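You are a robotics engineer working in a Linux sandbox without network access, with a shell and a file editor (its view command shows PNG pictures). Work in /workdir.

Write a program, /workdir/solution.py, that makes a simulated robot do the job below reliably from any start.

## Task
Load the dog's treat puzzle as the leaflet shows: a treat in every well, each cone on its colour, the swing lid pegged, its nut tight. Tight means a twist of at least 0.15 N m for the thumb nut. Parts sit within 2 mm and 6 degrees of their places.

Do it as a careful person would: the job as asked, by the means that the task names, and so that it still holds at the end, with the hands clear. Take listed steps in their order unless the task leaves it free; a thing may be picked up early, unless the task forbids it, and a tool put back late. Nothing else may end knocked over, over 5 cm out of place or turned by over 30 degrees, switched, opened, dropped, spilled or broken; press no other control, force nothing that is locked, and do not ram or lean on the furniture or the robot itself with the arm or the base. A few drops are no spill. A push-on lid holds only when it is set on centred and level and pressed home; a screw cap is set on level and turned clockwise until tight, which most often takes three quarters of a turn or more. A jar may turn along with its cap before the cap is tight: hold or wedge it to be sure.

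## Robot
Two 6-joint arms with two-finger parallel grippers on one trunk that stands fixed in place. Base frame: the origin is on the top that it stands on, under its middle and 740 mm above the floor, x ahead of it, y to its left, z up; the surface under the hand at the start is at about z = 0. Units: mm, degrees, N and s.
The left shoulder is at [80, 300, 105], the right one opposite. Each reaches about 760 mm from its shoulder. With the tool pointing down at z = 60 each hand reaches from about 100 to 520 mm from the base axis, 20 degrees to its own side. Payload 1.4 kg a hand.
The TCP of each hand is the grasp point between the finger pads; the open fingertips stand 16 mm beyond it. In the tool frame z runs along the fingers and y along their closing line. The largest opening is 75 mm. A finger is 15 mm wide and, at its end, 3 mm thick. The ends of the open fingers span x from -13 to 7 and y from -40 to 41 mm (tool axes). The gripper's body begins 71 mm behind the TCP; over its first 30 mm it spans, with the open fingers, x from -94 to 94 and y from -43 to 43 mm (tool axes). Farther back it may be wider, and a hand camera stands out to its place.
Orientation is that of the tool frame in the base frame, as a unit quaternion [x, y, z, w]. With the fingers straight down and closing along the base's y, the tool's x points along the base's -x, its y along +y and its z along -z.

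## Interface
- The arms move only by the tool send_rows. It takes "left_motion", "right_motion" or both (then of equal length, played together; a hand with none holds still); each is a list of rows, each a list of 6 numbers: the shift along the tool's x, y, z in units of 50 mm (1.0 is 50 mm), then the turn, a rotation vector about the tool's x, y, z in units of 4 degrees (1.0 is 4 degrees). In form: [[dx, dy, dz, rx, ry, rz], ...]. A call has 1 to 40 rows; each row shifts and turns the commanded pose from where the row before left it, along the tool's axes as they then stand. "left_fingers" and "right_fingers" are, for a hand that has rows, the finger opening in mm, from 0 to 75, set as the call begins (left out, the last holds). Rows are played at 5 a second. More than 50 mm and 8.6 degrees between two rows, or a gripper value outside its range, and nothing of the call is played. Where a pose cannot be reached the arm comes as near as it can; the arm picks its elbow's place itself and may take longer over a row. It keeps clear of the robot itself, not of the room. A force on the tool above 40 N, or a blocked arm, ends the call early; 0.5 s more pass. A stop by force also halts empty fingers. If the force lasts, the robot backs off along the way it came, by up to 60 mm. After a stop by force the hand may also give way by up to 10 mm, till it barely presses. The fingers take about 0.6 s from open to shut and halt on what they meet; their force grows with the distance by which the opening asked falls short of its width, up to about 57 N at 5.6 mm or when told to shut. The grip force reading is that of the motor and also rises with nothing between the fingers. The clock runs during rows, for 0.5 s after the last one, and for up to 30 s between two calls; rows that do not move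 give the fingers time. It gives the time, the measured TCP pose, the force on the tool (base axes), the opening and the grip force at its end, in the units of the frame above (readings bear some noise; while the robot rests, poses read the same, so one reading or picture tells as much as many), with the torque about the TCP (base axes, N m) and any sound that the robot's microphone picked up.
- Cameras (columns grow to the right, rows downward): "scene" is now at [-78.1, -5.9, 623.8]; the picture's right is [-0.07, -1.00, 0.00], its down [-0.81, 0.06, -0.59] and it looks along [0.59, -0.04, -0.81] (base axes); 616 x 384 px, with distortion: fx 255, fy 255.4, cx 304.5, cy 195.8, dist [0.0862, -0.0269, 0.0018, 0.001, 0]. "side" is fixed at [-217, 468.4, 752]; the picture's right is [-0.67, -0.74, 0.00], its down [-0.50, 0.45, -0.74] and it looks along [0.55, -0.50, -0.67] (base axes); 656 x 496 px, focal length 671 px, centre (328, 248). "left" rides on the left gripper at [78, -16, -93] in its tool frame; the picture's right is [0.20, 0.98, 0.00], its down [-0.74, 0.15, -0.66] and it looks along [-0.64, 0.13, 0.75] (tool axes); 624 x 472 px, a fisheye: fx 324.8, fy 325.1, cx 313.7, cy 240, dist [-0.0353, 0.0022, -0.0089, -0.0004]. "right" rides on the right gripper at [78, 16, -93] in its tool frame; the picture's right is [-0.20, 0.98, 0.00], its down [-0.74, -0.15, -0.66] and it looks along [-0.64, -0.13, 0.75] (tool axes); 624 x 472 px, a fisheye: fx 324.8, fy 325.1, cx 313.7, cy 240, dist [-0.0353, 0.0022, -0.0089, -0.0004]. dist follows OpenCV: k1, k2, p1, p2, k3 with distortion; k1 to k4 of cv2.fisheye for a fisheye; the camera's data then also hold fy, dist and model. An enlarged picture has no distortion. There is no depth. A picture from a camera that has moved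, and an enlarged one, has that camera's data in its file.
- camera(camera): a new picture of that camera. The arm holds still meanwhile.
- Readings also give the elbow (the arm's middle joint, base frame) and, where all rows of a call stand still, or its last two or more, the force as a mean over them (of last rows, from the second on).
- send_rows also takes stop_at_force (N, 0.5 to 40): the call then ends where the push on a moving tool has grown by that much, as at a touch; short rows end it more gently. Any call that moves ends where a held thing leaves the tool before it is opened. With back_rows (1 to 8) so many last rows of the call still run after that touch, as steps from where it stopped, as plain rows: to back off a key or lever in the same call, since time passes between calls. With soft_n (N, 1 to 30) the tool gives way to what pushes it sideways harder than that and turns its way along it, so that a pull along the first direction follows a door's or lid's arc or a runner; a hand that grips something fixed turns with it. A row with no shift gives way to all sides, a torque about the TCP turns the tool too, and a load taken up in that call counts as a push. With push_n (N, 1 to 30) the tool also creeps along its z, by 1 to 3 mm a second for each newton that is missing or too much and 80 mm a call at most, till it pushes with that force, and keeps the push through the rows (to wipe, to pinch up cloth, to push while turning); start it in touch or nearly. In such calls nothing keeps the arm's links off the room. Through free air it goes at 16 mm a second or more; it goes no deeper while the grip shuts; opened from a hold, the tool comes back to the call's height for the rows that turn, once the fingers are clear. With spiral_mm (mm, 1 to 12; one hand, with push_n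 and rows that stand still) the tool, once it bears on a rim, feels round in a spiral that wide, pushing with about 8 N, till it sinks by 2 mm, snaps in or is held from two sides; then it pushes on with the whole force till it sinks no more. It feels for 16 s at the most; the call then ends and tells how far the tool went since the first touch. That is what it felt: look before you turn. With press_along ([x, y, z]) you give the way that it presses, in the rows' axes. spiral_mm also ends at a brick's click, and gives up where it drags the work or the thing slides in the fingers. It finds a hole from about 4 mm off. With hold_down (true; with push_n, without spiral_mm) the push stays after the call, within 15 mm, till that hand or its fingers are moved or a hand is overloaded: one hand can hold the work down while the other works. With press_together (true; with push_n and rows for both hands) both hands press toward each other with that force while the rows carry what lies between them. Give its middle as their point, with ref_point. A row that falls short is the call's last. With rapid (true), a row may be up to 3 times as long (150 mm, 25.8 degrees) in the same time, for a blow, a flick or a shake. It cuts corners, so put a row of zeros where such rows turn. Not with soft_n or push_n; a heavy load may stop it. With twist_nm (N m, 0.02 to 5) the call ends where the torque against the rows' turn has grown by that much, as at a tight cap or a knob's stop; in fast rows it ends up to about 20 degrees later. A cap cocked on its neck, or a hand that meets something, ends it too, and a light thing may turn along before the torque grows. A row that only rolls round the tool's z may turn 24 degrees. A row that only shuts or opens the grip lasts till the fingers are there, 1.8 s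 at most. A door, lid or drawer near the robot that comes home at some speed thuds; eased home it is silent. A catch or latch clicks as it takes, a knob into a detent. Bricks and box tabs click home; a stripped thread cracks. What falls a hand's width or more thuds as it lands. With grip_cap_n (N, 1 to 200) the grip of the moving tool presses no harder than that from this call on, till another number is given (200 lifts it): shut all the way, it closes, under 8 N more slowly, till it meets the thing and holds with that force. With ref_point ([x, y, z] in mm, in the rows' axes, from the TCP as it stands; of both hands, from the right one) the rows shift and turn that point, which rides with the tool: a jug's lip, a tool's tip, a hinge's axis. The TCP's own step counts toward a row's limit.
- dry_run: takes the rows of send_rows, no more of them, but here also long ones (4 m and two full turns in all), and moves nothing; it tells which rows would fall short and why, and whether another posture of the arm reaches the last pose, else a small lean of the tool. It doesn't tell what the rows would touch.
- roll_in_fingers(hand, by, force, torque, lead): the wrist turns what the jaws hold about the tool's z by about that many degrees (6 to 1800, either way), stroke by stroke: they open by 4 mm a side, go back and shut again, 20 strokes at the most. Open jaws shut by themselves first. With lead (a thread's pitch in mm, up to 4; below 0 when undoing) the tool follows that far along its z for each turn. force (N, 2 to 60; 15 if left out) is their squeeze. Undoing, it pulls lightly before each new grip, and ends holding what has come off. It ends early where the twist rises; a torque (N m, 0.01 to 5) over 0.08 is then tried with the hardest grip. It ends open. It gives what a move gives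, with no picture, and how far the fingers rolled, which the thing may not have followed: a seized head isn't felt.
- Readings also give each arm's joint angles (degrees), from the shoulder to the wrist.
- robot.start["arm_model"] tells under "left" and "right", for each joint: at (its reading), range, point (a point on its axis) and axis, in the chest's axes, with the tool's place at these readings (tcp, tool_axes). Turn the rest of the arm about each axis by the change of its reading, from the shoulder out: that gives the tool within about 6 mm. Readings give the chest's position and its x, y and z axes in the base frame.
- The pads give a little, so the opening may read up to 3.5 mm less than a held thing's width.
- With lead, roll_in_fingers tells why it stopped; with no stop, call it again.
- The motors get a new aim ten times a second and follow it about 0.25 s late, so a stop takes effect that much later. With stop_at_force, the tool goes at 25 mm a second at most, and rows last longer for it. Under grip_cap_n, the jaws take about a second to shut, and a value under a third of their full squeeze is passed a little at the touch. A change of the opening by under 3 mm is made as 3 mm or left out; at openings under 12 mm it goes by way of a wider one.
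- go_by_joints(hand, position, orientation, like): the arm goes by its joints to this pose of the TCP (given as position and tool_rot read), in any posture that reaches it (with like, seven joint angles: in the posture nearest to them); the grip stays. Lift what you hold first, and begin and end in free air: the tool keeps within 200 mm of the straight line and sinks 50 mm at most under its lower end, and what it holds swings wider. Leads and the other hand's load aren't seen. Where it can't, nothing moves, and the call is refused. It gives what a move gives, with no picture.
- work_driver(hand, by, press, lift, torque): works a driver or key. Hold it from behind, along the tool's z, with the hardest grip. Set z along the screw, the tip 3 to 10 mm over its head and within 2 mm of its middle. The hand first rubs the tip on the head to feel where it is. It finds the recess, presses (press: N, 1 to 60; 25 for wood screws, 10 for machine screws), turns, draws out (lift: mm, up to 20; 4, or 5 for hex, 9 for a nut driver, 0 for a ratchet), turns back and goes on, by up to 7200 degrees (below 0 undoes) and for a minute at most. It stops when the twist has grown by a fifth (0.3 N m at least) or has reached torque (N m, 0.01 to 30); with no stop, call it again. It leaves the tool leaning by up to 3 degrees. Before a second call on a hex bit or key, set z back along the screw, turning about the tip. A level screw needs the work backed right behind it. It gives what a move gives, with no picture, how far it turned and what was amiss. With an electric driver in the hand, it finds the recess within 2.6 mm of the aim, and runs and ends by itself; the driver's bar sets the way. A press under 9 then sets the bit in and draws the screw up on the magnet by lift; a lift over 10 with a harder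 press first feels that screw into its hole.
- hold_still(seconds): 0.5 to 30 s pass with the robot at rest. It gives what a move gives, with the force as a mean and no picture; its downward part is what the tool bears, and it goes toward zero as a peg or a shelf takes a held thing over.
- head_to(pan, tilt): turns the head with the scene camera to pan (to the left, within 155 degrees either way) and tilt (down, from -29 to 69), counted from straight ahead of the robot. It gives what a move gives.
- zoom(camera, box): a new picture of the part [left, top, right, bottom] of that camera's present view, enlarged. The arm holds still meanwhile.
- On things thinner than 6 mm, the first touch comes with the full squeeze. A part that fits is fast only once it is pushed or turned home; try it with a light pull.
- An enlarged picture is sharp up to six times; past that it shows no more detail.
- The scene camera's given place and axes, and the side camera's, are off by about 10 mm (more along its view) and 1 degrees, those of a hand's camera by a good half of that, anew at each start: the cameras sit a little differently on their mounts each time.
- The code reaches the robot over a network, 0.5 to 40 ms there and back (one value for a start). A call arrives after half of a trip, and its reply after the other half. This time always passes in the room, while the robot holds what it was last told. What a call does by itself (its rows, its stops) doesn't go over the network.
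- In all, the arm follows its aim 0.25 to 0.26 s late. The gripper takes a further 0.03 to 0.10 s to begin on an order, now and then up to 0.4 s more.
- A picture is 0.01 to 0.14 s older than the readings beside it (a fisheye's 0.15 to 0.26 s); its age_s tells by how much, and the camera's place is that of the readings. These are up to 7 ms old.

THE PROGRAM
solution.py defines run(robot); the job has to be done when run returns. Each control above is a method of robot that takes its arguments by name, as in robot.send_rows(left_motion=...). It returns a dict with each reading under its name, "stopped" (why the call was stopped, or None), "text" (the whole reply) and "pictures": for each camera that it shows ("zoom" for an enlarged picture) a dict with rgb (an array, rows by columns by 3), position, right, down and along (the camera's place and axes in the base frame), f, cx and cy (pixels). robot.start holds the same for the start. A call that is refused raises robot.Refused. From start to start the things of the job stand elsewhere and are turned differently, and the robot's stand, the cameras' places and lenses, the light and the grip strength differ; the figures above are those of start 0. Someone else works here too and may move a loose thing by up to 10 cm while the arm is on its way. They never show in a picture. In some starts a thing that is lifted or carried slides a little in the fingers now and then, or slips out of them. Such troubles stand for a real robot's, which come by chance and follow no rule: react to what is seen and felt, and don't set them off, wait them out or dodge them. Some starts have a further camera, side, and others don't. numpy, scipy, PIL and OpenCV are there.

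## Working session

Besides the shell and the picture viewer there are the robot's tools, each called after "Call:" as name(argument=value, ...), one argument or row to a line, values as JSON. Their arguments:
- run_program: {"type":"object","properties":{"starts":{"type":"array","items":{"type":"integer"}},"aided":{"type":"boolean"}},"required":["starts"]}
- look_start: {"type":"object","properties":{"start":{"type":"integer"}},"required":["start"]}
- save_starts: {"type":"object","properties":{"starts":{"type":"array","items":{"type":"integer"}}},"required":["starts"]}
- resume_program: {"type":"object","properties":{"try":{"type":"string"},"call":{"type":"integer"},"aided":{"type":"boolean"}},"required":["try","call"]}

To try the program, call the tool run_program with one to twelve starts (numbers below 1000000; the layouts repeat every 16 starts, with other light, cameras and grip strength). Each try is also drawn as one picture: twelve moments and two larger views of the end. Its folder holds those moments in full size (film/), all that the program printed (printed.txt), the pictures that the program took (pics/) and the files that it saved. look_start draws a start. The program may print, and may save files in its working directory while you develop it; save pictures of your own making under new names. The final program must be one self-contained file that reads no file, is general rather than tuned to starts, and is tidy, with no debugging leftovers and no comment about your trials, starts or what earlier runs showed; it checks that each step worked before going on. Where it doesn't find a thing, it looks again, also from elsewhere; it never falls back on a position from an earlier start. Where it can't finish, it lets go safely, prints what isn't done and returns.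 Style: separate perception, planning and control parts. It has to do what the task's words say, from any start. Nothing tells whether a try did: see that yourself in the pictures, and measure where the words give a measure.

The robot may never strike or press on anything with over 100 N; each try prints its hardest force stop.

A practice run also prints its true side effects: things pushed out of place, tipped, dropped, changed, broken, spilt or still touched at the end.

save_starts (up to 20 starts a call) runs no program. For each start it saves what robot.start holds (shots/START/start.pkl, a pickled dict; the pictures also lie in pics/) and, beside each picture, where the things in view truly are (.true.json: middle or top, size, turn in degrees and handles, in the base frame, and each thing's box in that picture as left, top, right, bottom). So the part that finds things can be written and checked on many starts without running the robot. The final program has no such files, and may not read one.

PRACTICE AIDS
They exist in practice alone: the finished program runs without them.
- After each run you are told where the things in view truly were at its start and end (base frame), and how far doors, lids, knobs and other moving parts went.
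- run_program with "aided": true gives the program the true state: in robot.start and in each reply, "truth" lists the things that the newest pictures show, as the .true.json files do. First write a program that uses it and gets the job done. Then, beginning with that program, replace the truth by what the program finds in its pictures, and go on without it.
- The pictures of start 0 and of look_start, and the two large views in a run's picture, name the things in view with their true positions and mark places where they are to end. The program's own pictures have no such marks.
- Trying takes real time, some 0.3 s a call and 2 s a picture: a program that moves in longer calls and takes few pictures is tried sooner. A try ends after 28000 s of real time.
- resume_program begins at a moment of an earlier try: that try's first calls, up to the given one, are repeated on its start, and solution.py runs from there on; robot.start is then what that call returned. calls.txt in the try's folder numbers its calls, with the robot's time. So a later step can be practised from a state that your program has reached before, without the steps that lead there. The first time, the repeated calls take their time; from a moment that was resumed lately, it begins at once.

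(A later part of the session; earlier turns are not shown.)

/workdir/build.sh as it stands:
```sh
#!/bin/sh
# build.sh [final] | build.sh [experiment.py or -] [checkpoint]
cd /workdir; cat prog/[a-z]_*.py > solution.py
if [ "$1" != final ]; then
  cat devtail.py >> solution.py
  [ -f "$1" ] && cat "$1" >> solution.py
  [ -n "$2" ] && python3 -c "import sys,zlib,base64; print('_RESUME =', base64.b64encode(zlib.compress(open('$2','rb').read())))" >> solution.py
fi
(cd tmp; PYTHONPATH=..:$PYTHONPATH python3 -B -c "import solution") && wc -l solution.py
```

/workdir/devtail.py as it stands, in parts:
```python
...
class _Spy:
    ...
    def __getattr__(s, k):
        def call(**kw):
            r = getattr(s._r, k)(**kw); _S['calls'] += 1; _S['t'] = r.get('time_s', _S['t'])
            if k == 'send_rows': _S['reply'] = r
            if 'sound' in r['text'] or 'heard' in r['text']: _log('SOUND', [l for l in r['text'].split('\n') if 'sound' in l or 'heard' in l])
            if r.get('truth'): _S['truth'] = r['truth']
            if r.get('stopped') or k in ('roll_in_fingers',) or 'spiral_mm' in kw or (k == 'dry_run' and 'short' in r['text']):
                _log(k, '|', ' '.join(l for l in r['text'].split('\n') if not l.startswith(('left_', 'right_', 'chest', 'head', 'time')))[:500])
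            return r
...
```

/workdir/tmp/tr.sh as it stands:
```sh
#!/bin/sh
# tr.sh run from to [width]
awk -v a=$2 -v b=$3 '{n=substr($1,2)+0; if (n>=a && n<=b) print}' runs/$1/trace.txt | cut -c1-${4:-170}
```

View /workdir/tmp/m.png

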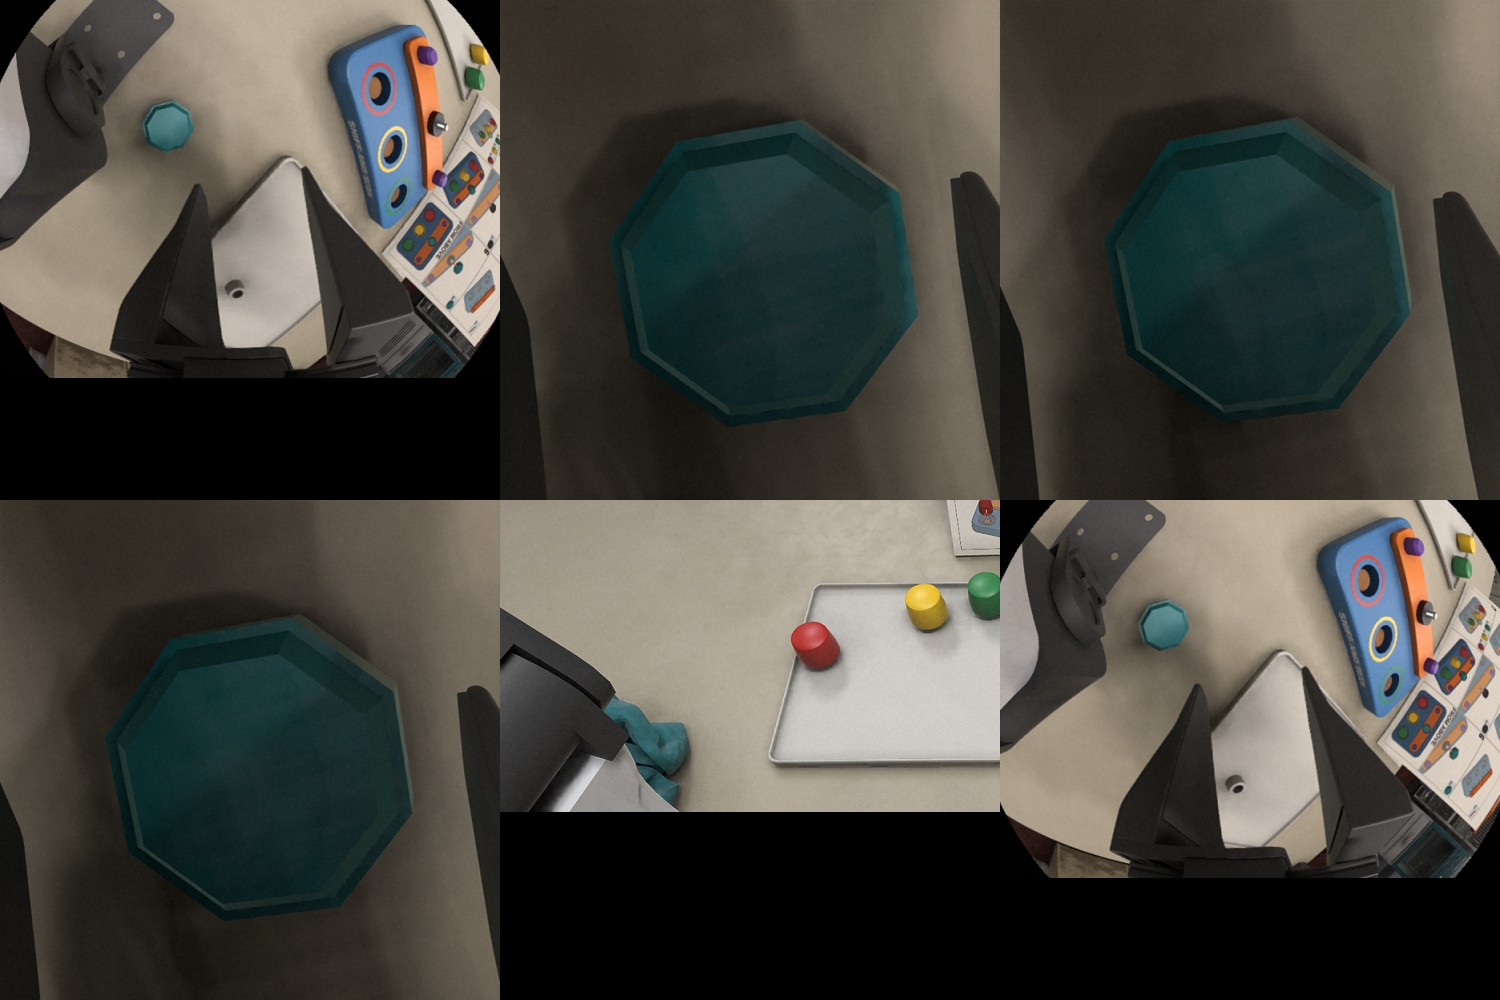

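```bash
cd /workdir && tmp/tr.sh 032_start46 505 575 200 | grep -v "locate_board\|survey" | head -50; echo; grep -n "SETBACK" runs/032_start4[3-6]/trace.txt runs/032_start3*/trace.txt runs/032_start41/trace.txt | cut -c6-150
```

```text
[506 797s] locate_resting thumb nut q=0.96/126/1 [-0.5 -1.   0.1  0.  -0.  -0.9] at [ 269.1 -148.1    4.1] lean 0
[512 807s] settle [ 0.6 -0.2  1.2 -0.2  0.  -0.1] trim [-0.7 -1.3  0.3  0.8 -0.3 -0.9]
[513 807s] locate_resting thumb nut q=0.95/124/1 [-0.1  0.4  0.6  0.  -0.   0.5] at [ 269.  -147.6    4.7] lean 0
[516 811s] lower left 0.2 [0.2 0.5]
[517 813s] grip width 38.5 hold [ 0.5  0.1 20.7] tilt 5 q [ 39.   5. 121.  49.  86. -39.]
[523 820s] locate_held thumb nut q=0.95/71/2 [ 0.7  0.1 -1.6  1.7  1.7  0.6]
[528 829s] settle [-0.6 -0.   2.   0.1 -0.1 -0. ] trim [-0.3 -1.5  0.7  0.3 -0.3 -0.3]
[529 829s] locate_held thumb nut q=0.84/62/7 [-1.1 -0.1  0.9 -0.5 -1.1  0. ]
[532 836s] settle [ 0.2  0.1 -0.3  0.2 -0.1  0.1] trim [-0.3 -1.4  0.8  0.3 -0.3 -0.4]
[533 836s] locate_held thumb nut q=0.90/68/7 [-0.1  0.   0.3 -0.4 -0.3 -0.2]
[536 838s] lower left 1.9 [-0.2  0.4]
[539 847s] twist False 0.25 at 23/23 [-0.3  0.1  1.  -0.2  0.1 -0.2] F [-2.5, -2.9, -3.5] M [0.09, -0.04, 0.02]
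[544 851s] locate_placed thumb nut NONE q=0.46/54/3 
[544 851s] inspect False
[544 851s] SETBACK the thumb nut does not sit in its place
[557 865s] locate_placed thumb nut q=0.93/122/1 [ 0.4 -0.2 -0.2 -0.   0.  19.6]
[557 865s] inspect True
[557 865s] plan_tightening ==== left 225 deg tilt 0
[563 878s] settle [-0.7  0.6 -1.8  0.3  0.1  0. ] trim [ 0.6 -0.5  0.9 -0.2 -0.   0.7]
[568 887s] settle [-0.5  0.4  0.2  0.  -0.1  0.4] trim [ 0.6 -0.6  0.8 -0.4 -0.   0.8]
[571 891s] lower left 2.2 [-0.5  0.1]
[575 899s] settle [ 0.3  1.   0.2 -0.  -0.2  0.2] trim [ 0.7 -0.8  1.  -0.3  0.1  0.7]

032_start43/trace.txt:248:[503 875s] SETBACK the left arm was stopped: stopped in row 5 (left hand): the held thing left the tool; the commanded 
032_start45/trace.txt:203:[437 666s] SETBACK the fingers met something beside the thumb nut
032_start45/trace.txt:219:[530 800s] SETBACK the fingers met something beside the thumb nut
032_start45/trace.txt:226:[576 860s] SETBACK the right arm has no way to take the thumb nut
032_start46/trace.txt:115:[268 402s] SETBACK the right arm was stopped: stopped in row 5 (right hand): the held thing left the tool; the commande
032_start46/trace.txt:142:[328 525s] SETBACK the swing lid does not go into its place
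032_start46/trace.txt:243:[544 851s] SETBACK the thumb nut does not sit in its place
032_start35/trace.txt:118:[243 368s] SETBACK the right arm was stopped: stopped in row 10 (right hand): the held thing left the tool; the command
032_start39/trace.txt:99:[219 354s] SETBACK the treat has slipped out of the fingers
032_start39/trace.txt:119:[266 414s] SETBACK the treat does not sit in its place
032_start39/trace.txt:128:[314 479s] SETBACK the treat is not where it was seen
032_start39/trace.txt:135:[361 537s] SETBACK no treat is in sight and in reach
032_start39/trace.txt:146:[418 614s] SETBACK the left arm was stopped: out of reach
032_start39/trace.txt:153:[467 678s] SETBACK no treat is in sight and in reach
032_start39/trace.txt:160:[512 732s] SETBACK no treat is in sight and in reach
032_start39/trace.txt:167:[557 786s] SETBACK no treat is in sight and in reach
032_start39/trace.txt:176:[605 848s] SETBACK the treat is not where it was seen
032_start39/trace.txt:183:[652 906s] SETBACK no treat is in sight and in reach
032_start39/trace.txt:190:[697 959s] SETBACK no treat is in sight and in reach
032_start39/trace.txt:199:[747 1025s] SETBACK the treat is not where it was seen
```

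```bash
cd /workdir && cat prog/c_perception.py
```

```text
# ======================================================================================================================
# Perception
# ======================================================================================================================

# hue, its tolerance, the least saturation and the usual one
COLOURS = {"blue": (212, 16, 0.22, 0.55), "red": (2, 11, 0.33, 0.75), "yellow": (46, 11, 0.48, 0.85),
           "green": (125, 32, 0.2, 0.62), "brown": (28, 8, 0.44, 0.6), "orange": (24, 9, 0.55, 0.87),
           "purple": (270, 28, 0.25, 0.62), "teal": (180, 14, 0.3, 0.78)}
CONTRASTS = {"red": (1, 0, -1), "yellow": (0.7, 0.3, -1), "green": (0, 1, -1)}
SAMPLE = 0.5        # pixels between the samples across an edge
MIRRORED = 0.45     # credit for an edge of the wrong colour, as a glossy flank mirrors what is around it

# How far a fit may stray from its guess: along x, y and z, and about them
UNKNOWN = (20, 20, 20, 4, 4, 10)
ON_LEVEL = (20, 20, 1.0, 0.15, 0.15, 10)
SEATED = (20, 20, 0.1, 0.05, 0.05, 30)
SQUARE = (20, 20, 1.5, 0.2, 0.2, 30)
LEANING = (20, 20, 4, 8, 8, 30)
GRIPPED = (1.5, 0.5, 1.0, 0.5, 1.0, 1.5)
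SLID = (6, 1, 6, 2, 12, 4)


class View:
    """A picture with its lens and its camera's pose."""

    def __init__(self, picture):
        self.image = np.asarray(picture["rgb"], np.float32)
        self.focal = np.array([picture["f"], picture.get("fy", picture["f"])], float)
        self.centre = np.array([picture["cx"], picture["cy"]]) - 0.5
        self.fisheye = picture.get("model") == "fisheye"
        self.distortion = picture.get("dist")
        self.pose = pose_of([picture["right"], picture["down"], picture["along"]], picture["position"])
        self.size = np.array(self.image.shape[1::-1])

    @property
    def eye(self):
        return self.pose[:3, 3]

    def _bend(self, xy):
        if self.distortion is None:
            return xy
        if self.fisheye:
            square = np.minimum(norm(xy), 1.45)[..., None] ** 2
            return xy * np.polyval([*self.distortion[3::-1], 1], square)
        k1, k2, p1, p2, k3 = self.distortion
        square = np.minimum(norm(xy) ** 2, 3)[..., None]
        return xy * np.polyval([k3, k2, k1, 1], square) + square * [p2, p1] + 2 * xy * (xy @ [p2, p1])[..., None]

    def pixels(self, points):
        local = (np.asarray(points, float) - self.eye) @ self.pose[:3, :3]
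        if self.fisheye:
            xy = unit(local[..., :2]) * np.arctan2(norm(local[..., :2]), local[..., 2])[..., None]
        else:
            xy = np.clip(local[..., :2] / np.maximum(local[..., 2:], 1e-6), -9, 9)
        return self._bend(xy) * self.focal + self.centre

    def rays(self, pixels):
        bent = (np.asarray(pixels, float) - self.centre) / self.focal
        xy = bent.copy()
        for _ in range(15):
            xy += 0.8 * (bent - self._bend(xy))
        depth = np.ones_like(xy[..., :1])
        if self.fisheye:
            xy, depth = unit(xy) * np.sin(norm(xy))[..., None], np.cos(norm(xy))[..., None]
        return unit(np.concatenate([xy, depth], -1)) @ self.pose[:3, :3].T

    def on_level(self, pixels, z):
        rays = self.rays(pixels)
        return self.eye + rays * ((z - self.eye[2]) / np.minimum(rays[..., 2:], -1e-3))

    def scale(self, point):
        """Pixels per mm at a point."""
        return self.focal[0] / norm(point - self.eye)

    def inside(self, pixels, border=5):
        return np.all((pixels > border) & (pixels < self.size - 1 - border), -1)

    def sample(self, pixels):
        at = pixels.astype(np.float32)
        return cv2.remap(self.image, at[..., 0], at[..., 1], cv2.INTER_LINEAR)

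    def cover(self, solids, grow=0):
        """The mask of what convex solids cover, grown by so many pixels."""
        mask = np.zeros(self.image.shape[:2], np.uint8)
        for solid in solids:
            cv2.fillConvexPoly(mask, cv2.convexHull(np.round(self.pixels(solid)).astype(np.int32)), 1)
        return cv2.dilate(mask, np.ones((2 * grow + 1,) * 2, np.uint8)) > 0


def hsv(rgb):
    return np.moveaxis(cv2.cvtColor(np.asarray(rgb, np.float32) / 255, cv2.COLOR_RGB2HSV), -1, 0)


def likeness(rgb, colour):
    """From 0 to 1, how much each pixel is of that colour."""
    hue, saturation, value = hsv(rgb)
    if colour == "black":
        return ramp(value, 0.36, 0.26) * ramp(value * saturation, 0.1, 0.06)
    middle, width, least, _ = COLOURS[colour]
    return (ramp(abs(wrap(hue - middle)), width + 3, width - 3) * ramp(saturation, least - 0.05, least + 0.05)
            * ramp(value, 0.04, 0.09))


# ---------------------------------------------------------------------------------------------- models fitted to edges

def ahead(rows, pixels):
    return np.roll(rows, -round(pixels / SAMPLE), axis=1)


def slope(rows):
    return gaussian_filter1d(rows, 0.85 / SAMPLE, axis=1, order=1) / SAMPLE


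def outline_strength(rows, colour):
    """How steep and how credible an edge from the colour out to anything else is, along each row of pixels."""
    if colour == "black":
        steep = slope(rows).mean(2)
        return steep, steep / (rows.mean(2) + 15) / 0.04, np.maximum(ramp(np.ptp(ahead(rows, -3), axis=2), 30, 18), MIRRORED)
    hue, saturation, value = hsv(gaussian_filter1d(rows, 0.8 / SAMPLE, axis=1))
    middle, _, _, usual = COLOURS[colour]
    off = abs(saturation * value / (value + 0.02) * np.exp(1j * np.radians(hue - middle)) / usual - 1)
    steep = norm(slope(rows))
    inner, outer = ahead(off, -2.5), ahead(off, 2.5)
    outermost = 0.4 + 0.6 * ramp(off[:, -4:].mean(1, keepdims=True) - outer, 0.3, 0.1)
    gate = ramp(outer - inner, 0.05, 0.2) * ramp(inner, 1.1, 0.85) * outermost
    return steep, steep / (rows.mean(2) + 25) / 0.04, np.maximum(gate, MIRRORED * (colour != "blue"))


def circle_strength(rows, colour, feature):
    """The same for an edge from a hole or a printed ring out to a top of the colour."""
    like = likeness(rows, colour)
    bright = rows[..., 2 if colour == "blue" else 0]
    if feature == "hole":
        steep, inner = slope(bright), like if colour == "blue" else np.ones_like(like)
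    else:
        steep, inner = -slope(rows @ np.float32(CONTRASTS[feature])), np.maximum(likeness(rows, feature), 0.6 * (1 - like))
    return steep, steep / (ahead(bright, 2.5) + 10) / 0.05, ahead(like, 2.5) * ahead(inner, -2)


def find_edges(view, pixels, normals, reach, strength):
    """How far along each normal the best edge lies, and what it counts for: 0 if there is none."""
    steps = np.arange(-reach - 4, reach + 4.01, SAMPLE)
    line = pixels[:, None] + normals[:, None] * steps[:, None]
    across = normals[:, None, ::-1] * [-0.8, 0.8]
    steep, contrast, gate = strength(sum(view.sample(line + k * across) for k in (-1, 0, 1)) / 3)
    before, after = ahead(steep, -SAMPLE), ahead(steep, SAMPLE)
    score = np.minimum(contrast, 1 + 0.03 * contrast) * gate * ((steep >= before) & (steep > after))
    score = score * (abs(steps) <= reach) * (1 - 0.4 * abs(steps) / reach)
    best = np.arange(len(pixels)), score.argmax(1)
    between = 0.5 * (before - after)[best] / np.minimum((before - 2 * steep + after)[best], -1e-6)
    return steps[best[1]] + SAMPLE * np.clip(between, -1, 1), (score[best] > 0.3) * np.where(gate[best] == MIRRORED, 0.7, 1)


def outline(view, pose, solids):
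    """Points on the outline of convex solids, each with a neighbour along it and one toward the inside."""
    eye, corners = apply(inv(pose), view.eye), np.vstack(solids)
    forward = unit(np.clip(eye, corners.min(0), corners.max(0)) - eye)
    right = unit(np.cross(np.eye(3)[abs(forward).argmin()], forward))

    def flat(points):
        local = (points - eye) @ np.array([right, np.cross(forward, right), forward]).T
        return np.float32(1000 * local[:, :2] / np.maximum(local[:, 2:], 1))

    hulls = [solid[cv2.convexHull(flat(solid), returnPoints=False).ravel()] for solid in solids]
    out = []
    for hull in hulls:
        loop = np.vstack([hull, hull[:1]])
        run = np.r_[0, np.cumsum(norm(np.diff(loop, axis=0)))]
        count = int(11 * np.sqrt(run[-1]))
        at = (np.arange(count) + 0.5) / count * run[-1]
        edge = np.searchsorted(run, at) - 1
        along = loop[edge + 1] - loop[edge]
        points = loop[edge] + along * ((at - run[edge]) / np.diff(run)[edge])[:, None]
        free = np.ones(count, bool)
        for other in (flat(other) for other in hulls if other is not hull):
            free &= [cv2.pointPolygonTest(other, point.tolist(), True) < -2 for point in flat(points)]
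        out.append(np.stack([points, points + 0.1 * unit(along), points + 0.02 * (hull.mean(0) - points)])[:, free])
    return np.concatenate(out, 1)


def circle(x, y, z, radius):
    """The same three sets of points for a circle; with a radius below 0 its outside counts as the inside."""
    out = lathed([(1, 0)], int(20 + abs(radius)))
    points = out * abs(radius) + [x, y, z]
    return np.stack([points, points + 0.1 * np.cross(UP, out), points - 0.1 * np.sign(radius) * out])


def match_edges(view, kind, pose, reach, hidden=None):
    """Model points with the pixel, normal and worth of the edge found for each, and how many were looked for."""
    groups = [(circle(*where), partial(circle_strength, colour=kind.colour, feature=feature))
              for *where, feature in kind.circles]
    if kind.solids:
        groups.append((outline(view, pose, kind.solids), partial(outline_strength, colour=kind.colour)))
    found, sought = [np.zeros((0, 8))], 0
    for points, strength in groups:
        pixels, along, inward = view.pixels(apply(pose, points))
        normals = unit((along - pixels)[:, ::-1] * [1, -1])
        normals *= np.sign(np.sum(normals * (pixels - inward), 1))[:, None]
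        seen = view.inside(pixels)
        if hidden is not None:
            seen[seen] = ~hidden[tuple(np.round(pixels[seen]).astype(int).T[::-1])]
        if seen.any():
            offset, worth = find_edges(view, pixels[seen], normals[seen], reach, strength)
            found.append(np.c_[points[0, seen], pixels[seen] + offset[:, None] * normals[seen], normals[seen], worth][worth > 0])
            sought += seen.sum()
    return np.vstack(found), sought


@dataclass
class Fit:
    pose: np.ndarray
    edges: float    # edge points that agree with the pose
    share: float    # their share of those looked for

    @property
    def merit(self):
        return self.share * np.sqrt(self.edges)


def fit(view, kind, guess, spread, reach, hidden=None, pivot=None):
    """Moves a model from the guess onto the picture's edges, looking for them up to reach mm away.

    The spreads hold for shifts along and turns about the axes of the pivot, by default the table's at its middle."""
    pivot = shift(Thing(kind, guess).middle) if pivot is None else pivot
    scale = view.scale(pivot[:3, 3])
    local, x = inv(pivot) @ guess, np.zeros(6)
    finest = max(2.5, 0.5 * scale)
    widest = max(finest, reach * scale)
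    for reach in np.geomspace(widest, finest, 3 + int(1.5 * np.log2(widest / finest))):
        found, sought = match_edges(view, kind, pivot @ nudge(x) @ local, reach, hidden)

        def misses(x):
            return np.sum((view.pixels(apply(pivot @ nudge(x) @ local, found[:, :3])) - found[:, 3:5]) * found[:, 5:7], 1)

        x, left = solve(misses, spread, scale=0.4 * reach, start=x, rounds=4)
    edges = found[abs(left) < max(0.8, 0.25 * scale), 7].sum()
    return Fit(pivot @ nudge(x) @ local, edges, edges / max(sought, 1))


def best_fit(view, kind, trials, hidden, pivot=None):
    """The pose from the best of the trials (guess, spread, reach); a later one has to be clearly better."""
    best = Fit(None, 0, 0.0)
    for trial in trials:
        result = fit(view, kind, *trial, hidden, pivot)
        best = result if result.merit > 1.1 * best.merit else best
        if best.share > 0.9 and best.edges >= 40:
            break
    return best.pose if best.share >= 0.55 and best.edges >= 25 else None


# ------------------------------------------------------------------------------------------------ searching the table

class Plan:
    """A picture as seen from above on one level, within a box (x from, x to, y from, y to)."""
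    CELL = 2.5

    def __init__(self, view, box, z):
        self.z = z
        self.x, self.y = np.meshgrid(np.arange(*box[:2], self.CELL), np.arange(*box[2:], self.CELL), indexing="ij")
        pixels = view.pixels(np.dstack([self.x, self.y, np.full_like(self.x, z)]))
        self.image, self.seen = view.sample(pixels), view.inside(pixels)

    def within(self, pose, size):
        local = apply(inv(pose), np.dstack([self.x, self.y, self.x * 0]))
        return np.all(abs(local[..., :2]) < np.divide(size, 2), -1)

    def search(self, layers, template, radius, yaws, allowed=True):
        """The pose at which template(u, v), one weight for each layer, scores best."""
        half = int(radius / self.CELL)
        grid = np.dstack(np.mgrid[-half:half + 1, -half:half + 1]) * self.CELL
        layers = [np.pad(np.float32(layer * self.seen), half) for layer in layers]
        best = None, -np.inf
        for yaw in yaws:
            weights = template(*np.moveaxis(grid @ about("z", yaw)[:2, :2], -1, 0))
            score = sum(cv2.matchTemplate(layer, np.float32(weight), cv2.TM_CCORR) for layer, weight in zip(layers, weights))
            at = np.unravel_index(np.where(allowed, score, -np.inf).argmax(), score.shape)
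            if score[at] > best[1]:
                best = shift(self.x[at], self.y[at], self.z) @ about("z", yaw), score[at]
        return best[0]


def search_board(view, box):
    plan = Plan(view, box, BOARD_TOP)
    blue, brightness = likeness(plan.image, "blue"), plan.image[..., 2]
    holes = blue * ramp(brightness / (cv2.morphologyEx(brightness, cv2.MORPH_CLOSE, np.ones((17, 17))) + 1), 0.8, 0.55)
    pale = (1 - blue) * ramp(plan.image[..., 0], 50, 90) * ramp(np.ptp(plan.image, axis=2) / (plan.image.max(2) + 1), 0.5, 0.4)

    def template(u, v):
        top = (abs(u) < BOARD_SIZE[0] / 2) & (abs(v) < BOARD_SIZE[1] / 2)
        wells = sum(np.hypot(u - x, v - y) < WELL_RADIUS for x, y in WELLS)
        lid = (abs(u) < 110) & (abs(v - STUD[1]) < 22)
        return [0.15 * top, -0.25 * top, wells, 0.3 * lid,
                *(5.0 * (abs(np.hypot(u - x, v - y) - 25.5) < 3.5) for x, y in RINGS.values())]

    amid_blue = cv2.dilate(cv2.blur(blue, (3, 3)), np.ones((21, 21)))
    layers = [blue, pale, holes, *(amid_blue * likeness(plan.image, colour) for colour in ("orange", *RINGS))]
    return plan.search([cv2.GaussianBlur(layer, (0, 0), 1) for layer in layers], template, 148, np.arange(0, 360, 6))


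def search_furniture(view, box, board):
    """The middle of the leaflet's foot, its x pointing away from the robot, and the two trays."""
    plan = Plan(view, box, TRAY_RIM / 2)
    light = cv2.GaussianBlur(np.log(plan.image.mean(2) + 15), (0, 0), 0.7)
    along_x, along_y = np.gradient(light)
    clear = ~plan.within(board @ shift(0, 0, -BOARD_TOP), np.add(BOARD_SIZE, 30))
    busy = ramp(np.hypot(along_x, along_y), 0.01, 0.06) * clear
    ink = clear * ramp(cv2.morphologyEx(light, cv2.MORPH_BLACKHAT, np.ones((9, 9))), 0.1, 0.4)
    pictured = clear * likeness(plan.image, "blue")

    def sheet(u, v):
        wide = abs(v) < LEAFLET_WIDTH / 2
        return [10.0 * wide * (abs(u) < 3), wide * (u > 10) * (u < 150) - 1.0 * wide * (u < 0) * (u > -25),
                wide * (u > 15) * (u < 130) * 0.5 - 2.0 * wide * (u < 5) * (u > -100)]

    leaflet = plan.search([ramp(along_x, 0.005, 0.04) * clear, ink, pictured], sheet, 250, np.arange(-20, 21, 2),
                          (plan.x > board[0, 3]) & (abs(plan.y) < 400))
    busy *= ~plan.within(leaflet @ shift(250, 0, 0), (510, LEAFLET_WIDTH + 150))

    def rim(u, v):
        out = np.maximum(abs(u) - TRAY_SIZE[0] / 2, abs(v) - TRAY_SIZE[1] / 2)
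        return [1.0 * (abs(out + 2) < 4) - 0.5 * (abs(abs(out + 2) - 13) < 4)]

    trays = []
    for _ in range(2):
        trays.append(plan.search([busy], rim, 200, np.arange(0, 180, 2), (plan.x > 150) & (plan.x < 520)))
        busy *= ~plan.within(trays[-1], np.add(TRAY_SIZE, 10))
    return leaflet, trays


def centroid(polygon):
    moments = cv2.moments(polygon)
    return np.float32([moments["m10"], moments["m01"]]) / moments["m00"]


def find_parts(view, kind, level):
    """For each patch with a kind's colour and size: the resting poses that may explain it, each with its agreement.

    level(point) is the height of the floor there."""
    mask = np.uint8(likeness(cv2.GaussianBlur(view.image, (0, 0), 1), kind.colour) > 0.5)
    _, labels, patches, centres = cv2.connectedComponentsWithStats(cv2.morphologyEx(mask, cv2.MORPH_OPEN, np.ones((3, 3))))
    found = []
    for label, (left, top, wide, high, area) in enumerate(patches):
        if label == 0 or area < 25 or not view.inside(np.array([[left, top], [left + wide, top + high]]), 0).all():
            continue
        rows, columns = np.nonzero(labels[top:top + high, left:left + wide] == label)
        hull = cv2.convexHull(np.float32(np.c_[columns + left, rows + top]))
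        spanned, floor = cv2.contourArea(hull) + 1, level(view.on_level(centres[label], kind.waist))
        if not 8 < np.ptp(view.on_level(hull[:, 0], floor + kind.waist), axis=0).max() < 2 * np.ptp(kind.points):
            continue
        readings = []
        for lean in kind.rests:
            rest, points = kind.resting(lean), (kind if lean else kind.body).points
            footprint = view.on_level(hull[:, 0], floor + apply(rest, points)[:, 2].mean())
            (x, y), (length, width), yaw = cv2.minAreaRect(np.float32(footprint[:, :2]))
            for spin in range(0, 360, 30) if lean == 90 else [yaw if length > width else yaw + 90]:
                pose = shift(x, y, floor) @ about("z", spin) @ rest
                expected = cv2.convexHull(np.float32(view.pixels(apply(pose, points))))
                offset = centroid(hull) - centroid(expected)
                overlap = cv2.intersectConvexConvex(expected + offset, hull)[0]
                pose = shift(np.subtract(*view.on_level([centroid(hull), centroid(expected)], floor + kind.waist))) @ pose
                agreement = overlap / (spanned + cv2.contourArea(expected) - overlap) * min(1, area / spanned)
                readings.append((agreement - 0.1 * bool(lean), pose))
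        readings.sort(key=lambda reading: -reading[0])
        if readings[0][0] > 0.4:
            found.append(readings)
    return found


def locate_board(view, guess, spread, hidden=False, cargo=()):
    """The board's pose, near the guess or else up to 150 mm from it; the cargo is the solids that stand on it."""
    def attempt(pose, reach):
        return fit(view, BOARD, pose, spread, reach, view.cover([apply(pose, solid) for solid in cargo], 3) | hidden)

    best = attempt(guess, 6)
    if best.share < 0.65 or best.edges < 80:
        x, y = guess[:2, 3]
        elsewhere = attempt(attempt(search_board(view, (x - 290, x + 290, y - 290, y + 290)), 10).pose, 3)
        best = max(best, attempt(best.pose, 3), elsewhere, key=lambda result: result.merit)
    return best.pose if best.share >= 0.45 and best.edges >= 60 else None


def locate_resting(view, kind, guesses, hidden):
    """A part that rests squarely in one of the guessed poses, or else leans on something."""
    if kind is NUT:
        guesses = [about_own_upright(guess, angle) for guess in guesses for angle in (0, 15, -15)]
    trials = [(guess, spread, kind.width / 4) for spread in (SQUARE, LEANING) for guess in guesses]
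    return best_fit(view, kind.body if kind is PEG and lean_of(guesses[0]) < 30 else kind, trials, hidden)


def about_own_upright(pose, angle):
    return moved(pose, np.r_[np.zeros(5), angle])


def locate_held(view, kind, guess, pinch, hidden):
    """A part between the fingers; it may have slid along them or swung about the pinch."""
    slides = [(0, 0, 0), (0, 5, 0), (5, 0, 0), (-5, 0, 0), (0, 0, 14), (0, 0, -14)]
    trials = [(pinch @ nudge([x, 0, z, 0, swing, 0]) @ inv(pinch) @ guess, SLID, 5) for x, z, swing in slides]
    return best_fit(view, kind, [(guess, GRIPPED, 2.5), *trials], hidden, pinch)


def locate_placed(view, place, board, hidden):
    """A part at or near its place, taken to be as low as its seat."""
    guesses = [place.pose(board) @ about("z", angle) for angle in ((0, 15, -15) if place.kind is NUT else [0])]
    return best_fit(view, place.kind.body, [(guess, SEATED, 5) for guess in guesses], hidden)


def well_is_filled(view, place, board):
    """Whether there is as much brown in a well as one treat on its floor shows, and none over its rim."""
    mouth, rim, around = (view.cover([apply(place.pose(board, 0), lathed([(WELL_RADIUS + more, 0)]))]) for more in (0, 1.5, 4.5))
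    red, _, blue = np.moveaxis(cv2.GaussianBlur(view.image, (0, 0), 1), -1, 0)
    brown = red > 1.3 * blue + 5
    return 0.25 < brown[mouth].mean() < 0.61 and brown[around & ~rim].mean() < 0.05


def lid_offset(view, place, board, hidden):
    """How far the lid's hole is off a peg's place, as the lid may have swung aside."""
    guess = board @ shift(*STUD, 0)
    around = view.cover([apply(place.pose(board, LID.height), lathed([(17, 0)]))])
    result = fit(view, replace(LID, solids=()), guess, (9, 9, 0.01, 0.01, 0.01, 0.01), 9, hidden | ~around)
    return gap(result.pose, guess)[:3] * (result.edges >= 10)


def find_fingertips(views, mount):
    """The pixels of the open fingertips, from pictures of one hand camera with different backgrounds."""
    brightest = np.max([cv2.GaussianBlur(view.image.max(2), (0, 0), 0.6) for view in views], 0)
    tool, fine, half = views[0].pose @ inv(mount), 4, 48
    tips = []
    for side in (-1, 1):
        guess, beyond = views[0].pixels(apply(tool, [[0, side * 38.5, 16], [0, side * 38.5, 17]]))
        outward, corner = unit(beyond - guess), np.round(guess).astype(int) - half
        patch = brightest[corner[1]:corner[1] + 2 * half, corner[0]:corner[0] + 2 * half]
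        patch = cv2.resize(patch, None, fx=fine, fy=fine, interpolation=cv2.INTER_CUBIC)
        _, labels, sizes, _ = cv2.connectedComponentsWithStats(np.uint8(patch < np.percentile(patch, [4, 75]).mean()))
        finger = (np.argwhere(labels == 1 + sizes[1:, 4].argmax())[:, ::-1] + 0.5) / fine - 0.5 + corner
        end = np.sort(finger @ outward)[-6:].mean()
        middle = finger[finger @ outward > end - 3].mean(0)
        tips.append(middle + outward * (end - middle @ outward))
    return np.array(tips)
```

```bash
cd /workdir && python3 - <<'E'
s=open('devtail.py').read()
s=s.replace("or (k == 'dry_run' and 'short' in r['text']):","or any(w in r['text'] for w in ('short', 'itself', 'own ', 'reach')):")
open('devtail.py','w').write(s)
E
grep -n "itself" devtail.py | cut -c1-200; ./build.sh
```

```text
16:            if r.get('stopped') or k in ('roll_in_fingers',) or 'spiral_mm' in kw or any(w in r['text'] for w in ('short', 'itself', 'own ', 'reach')):
1969 solution.py
```

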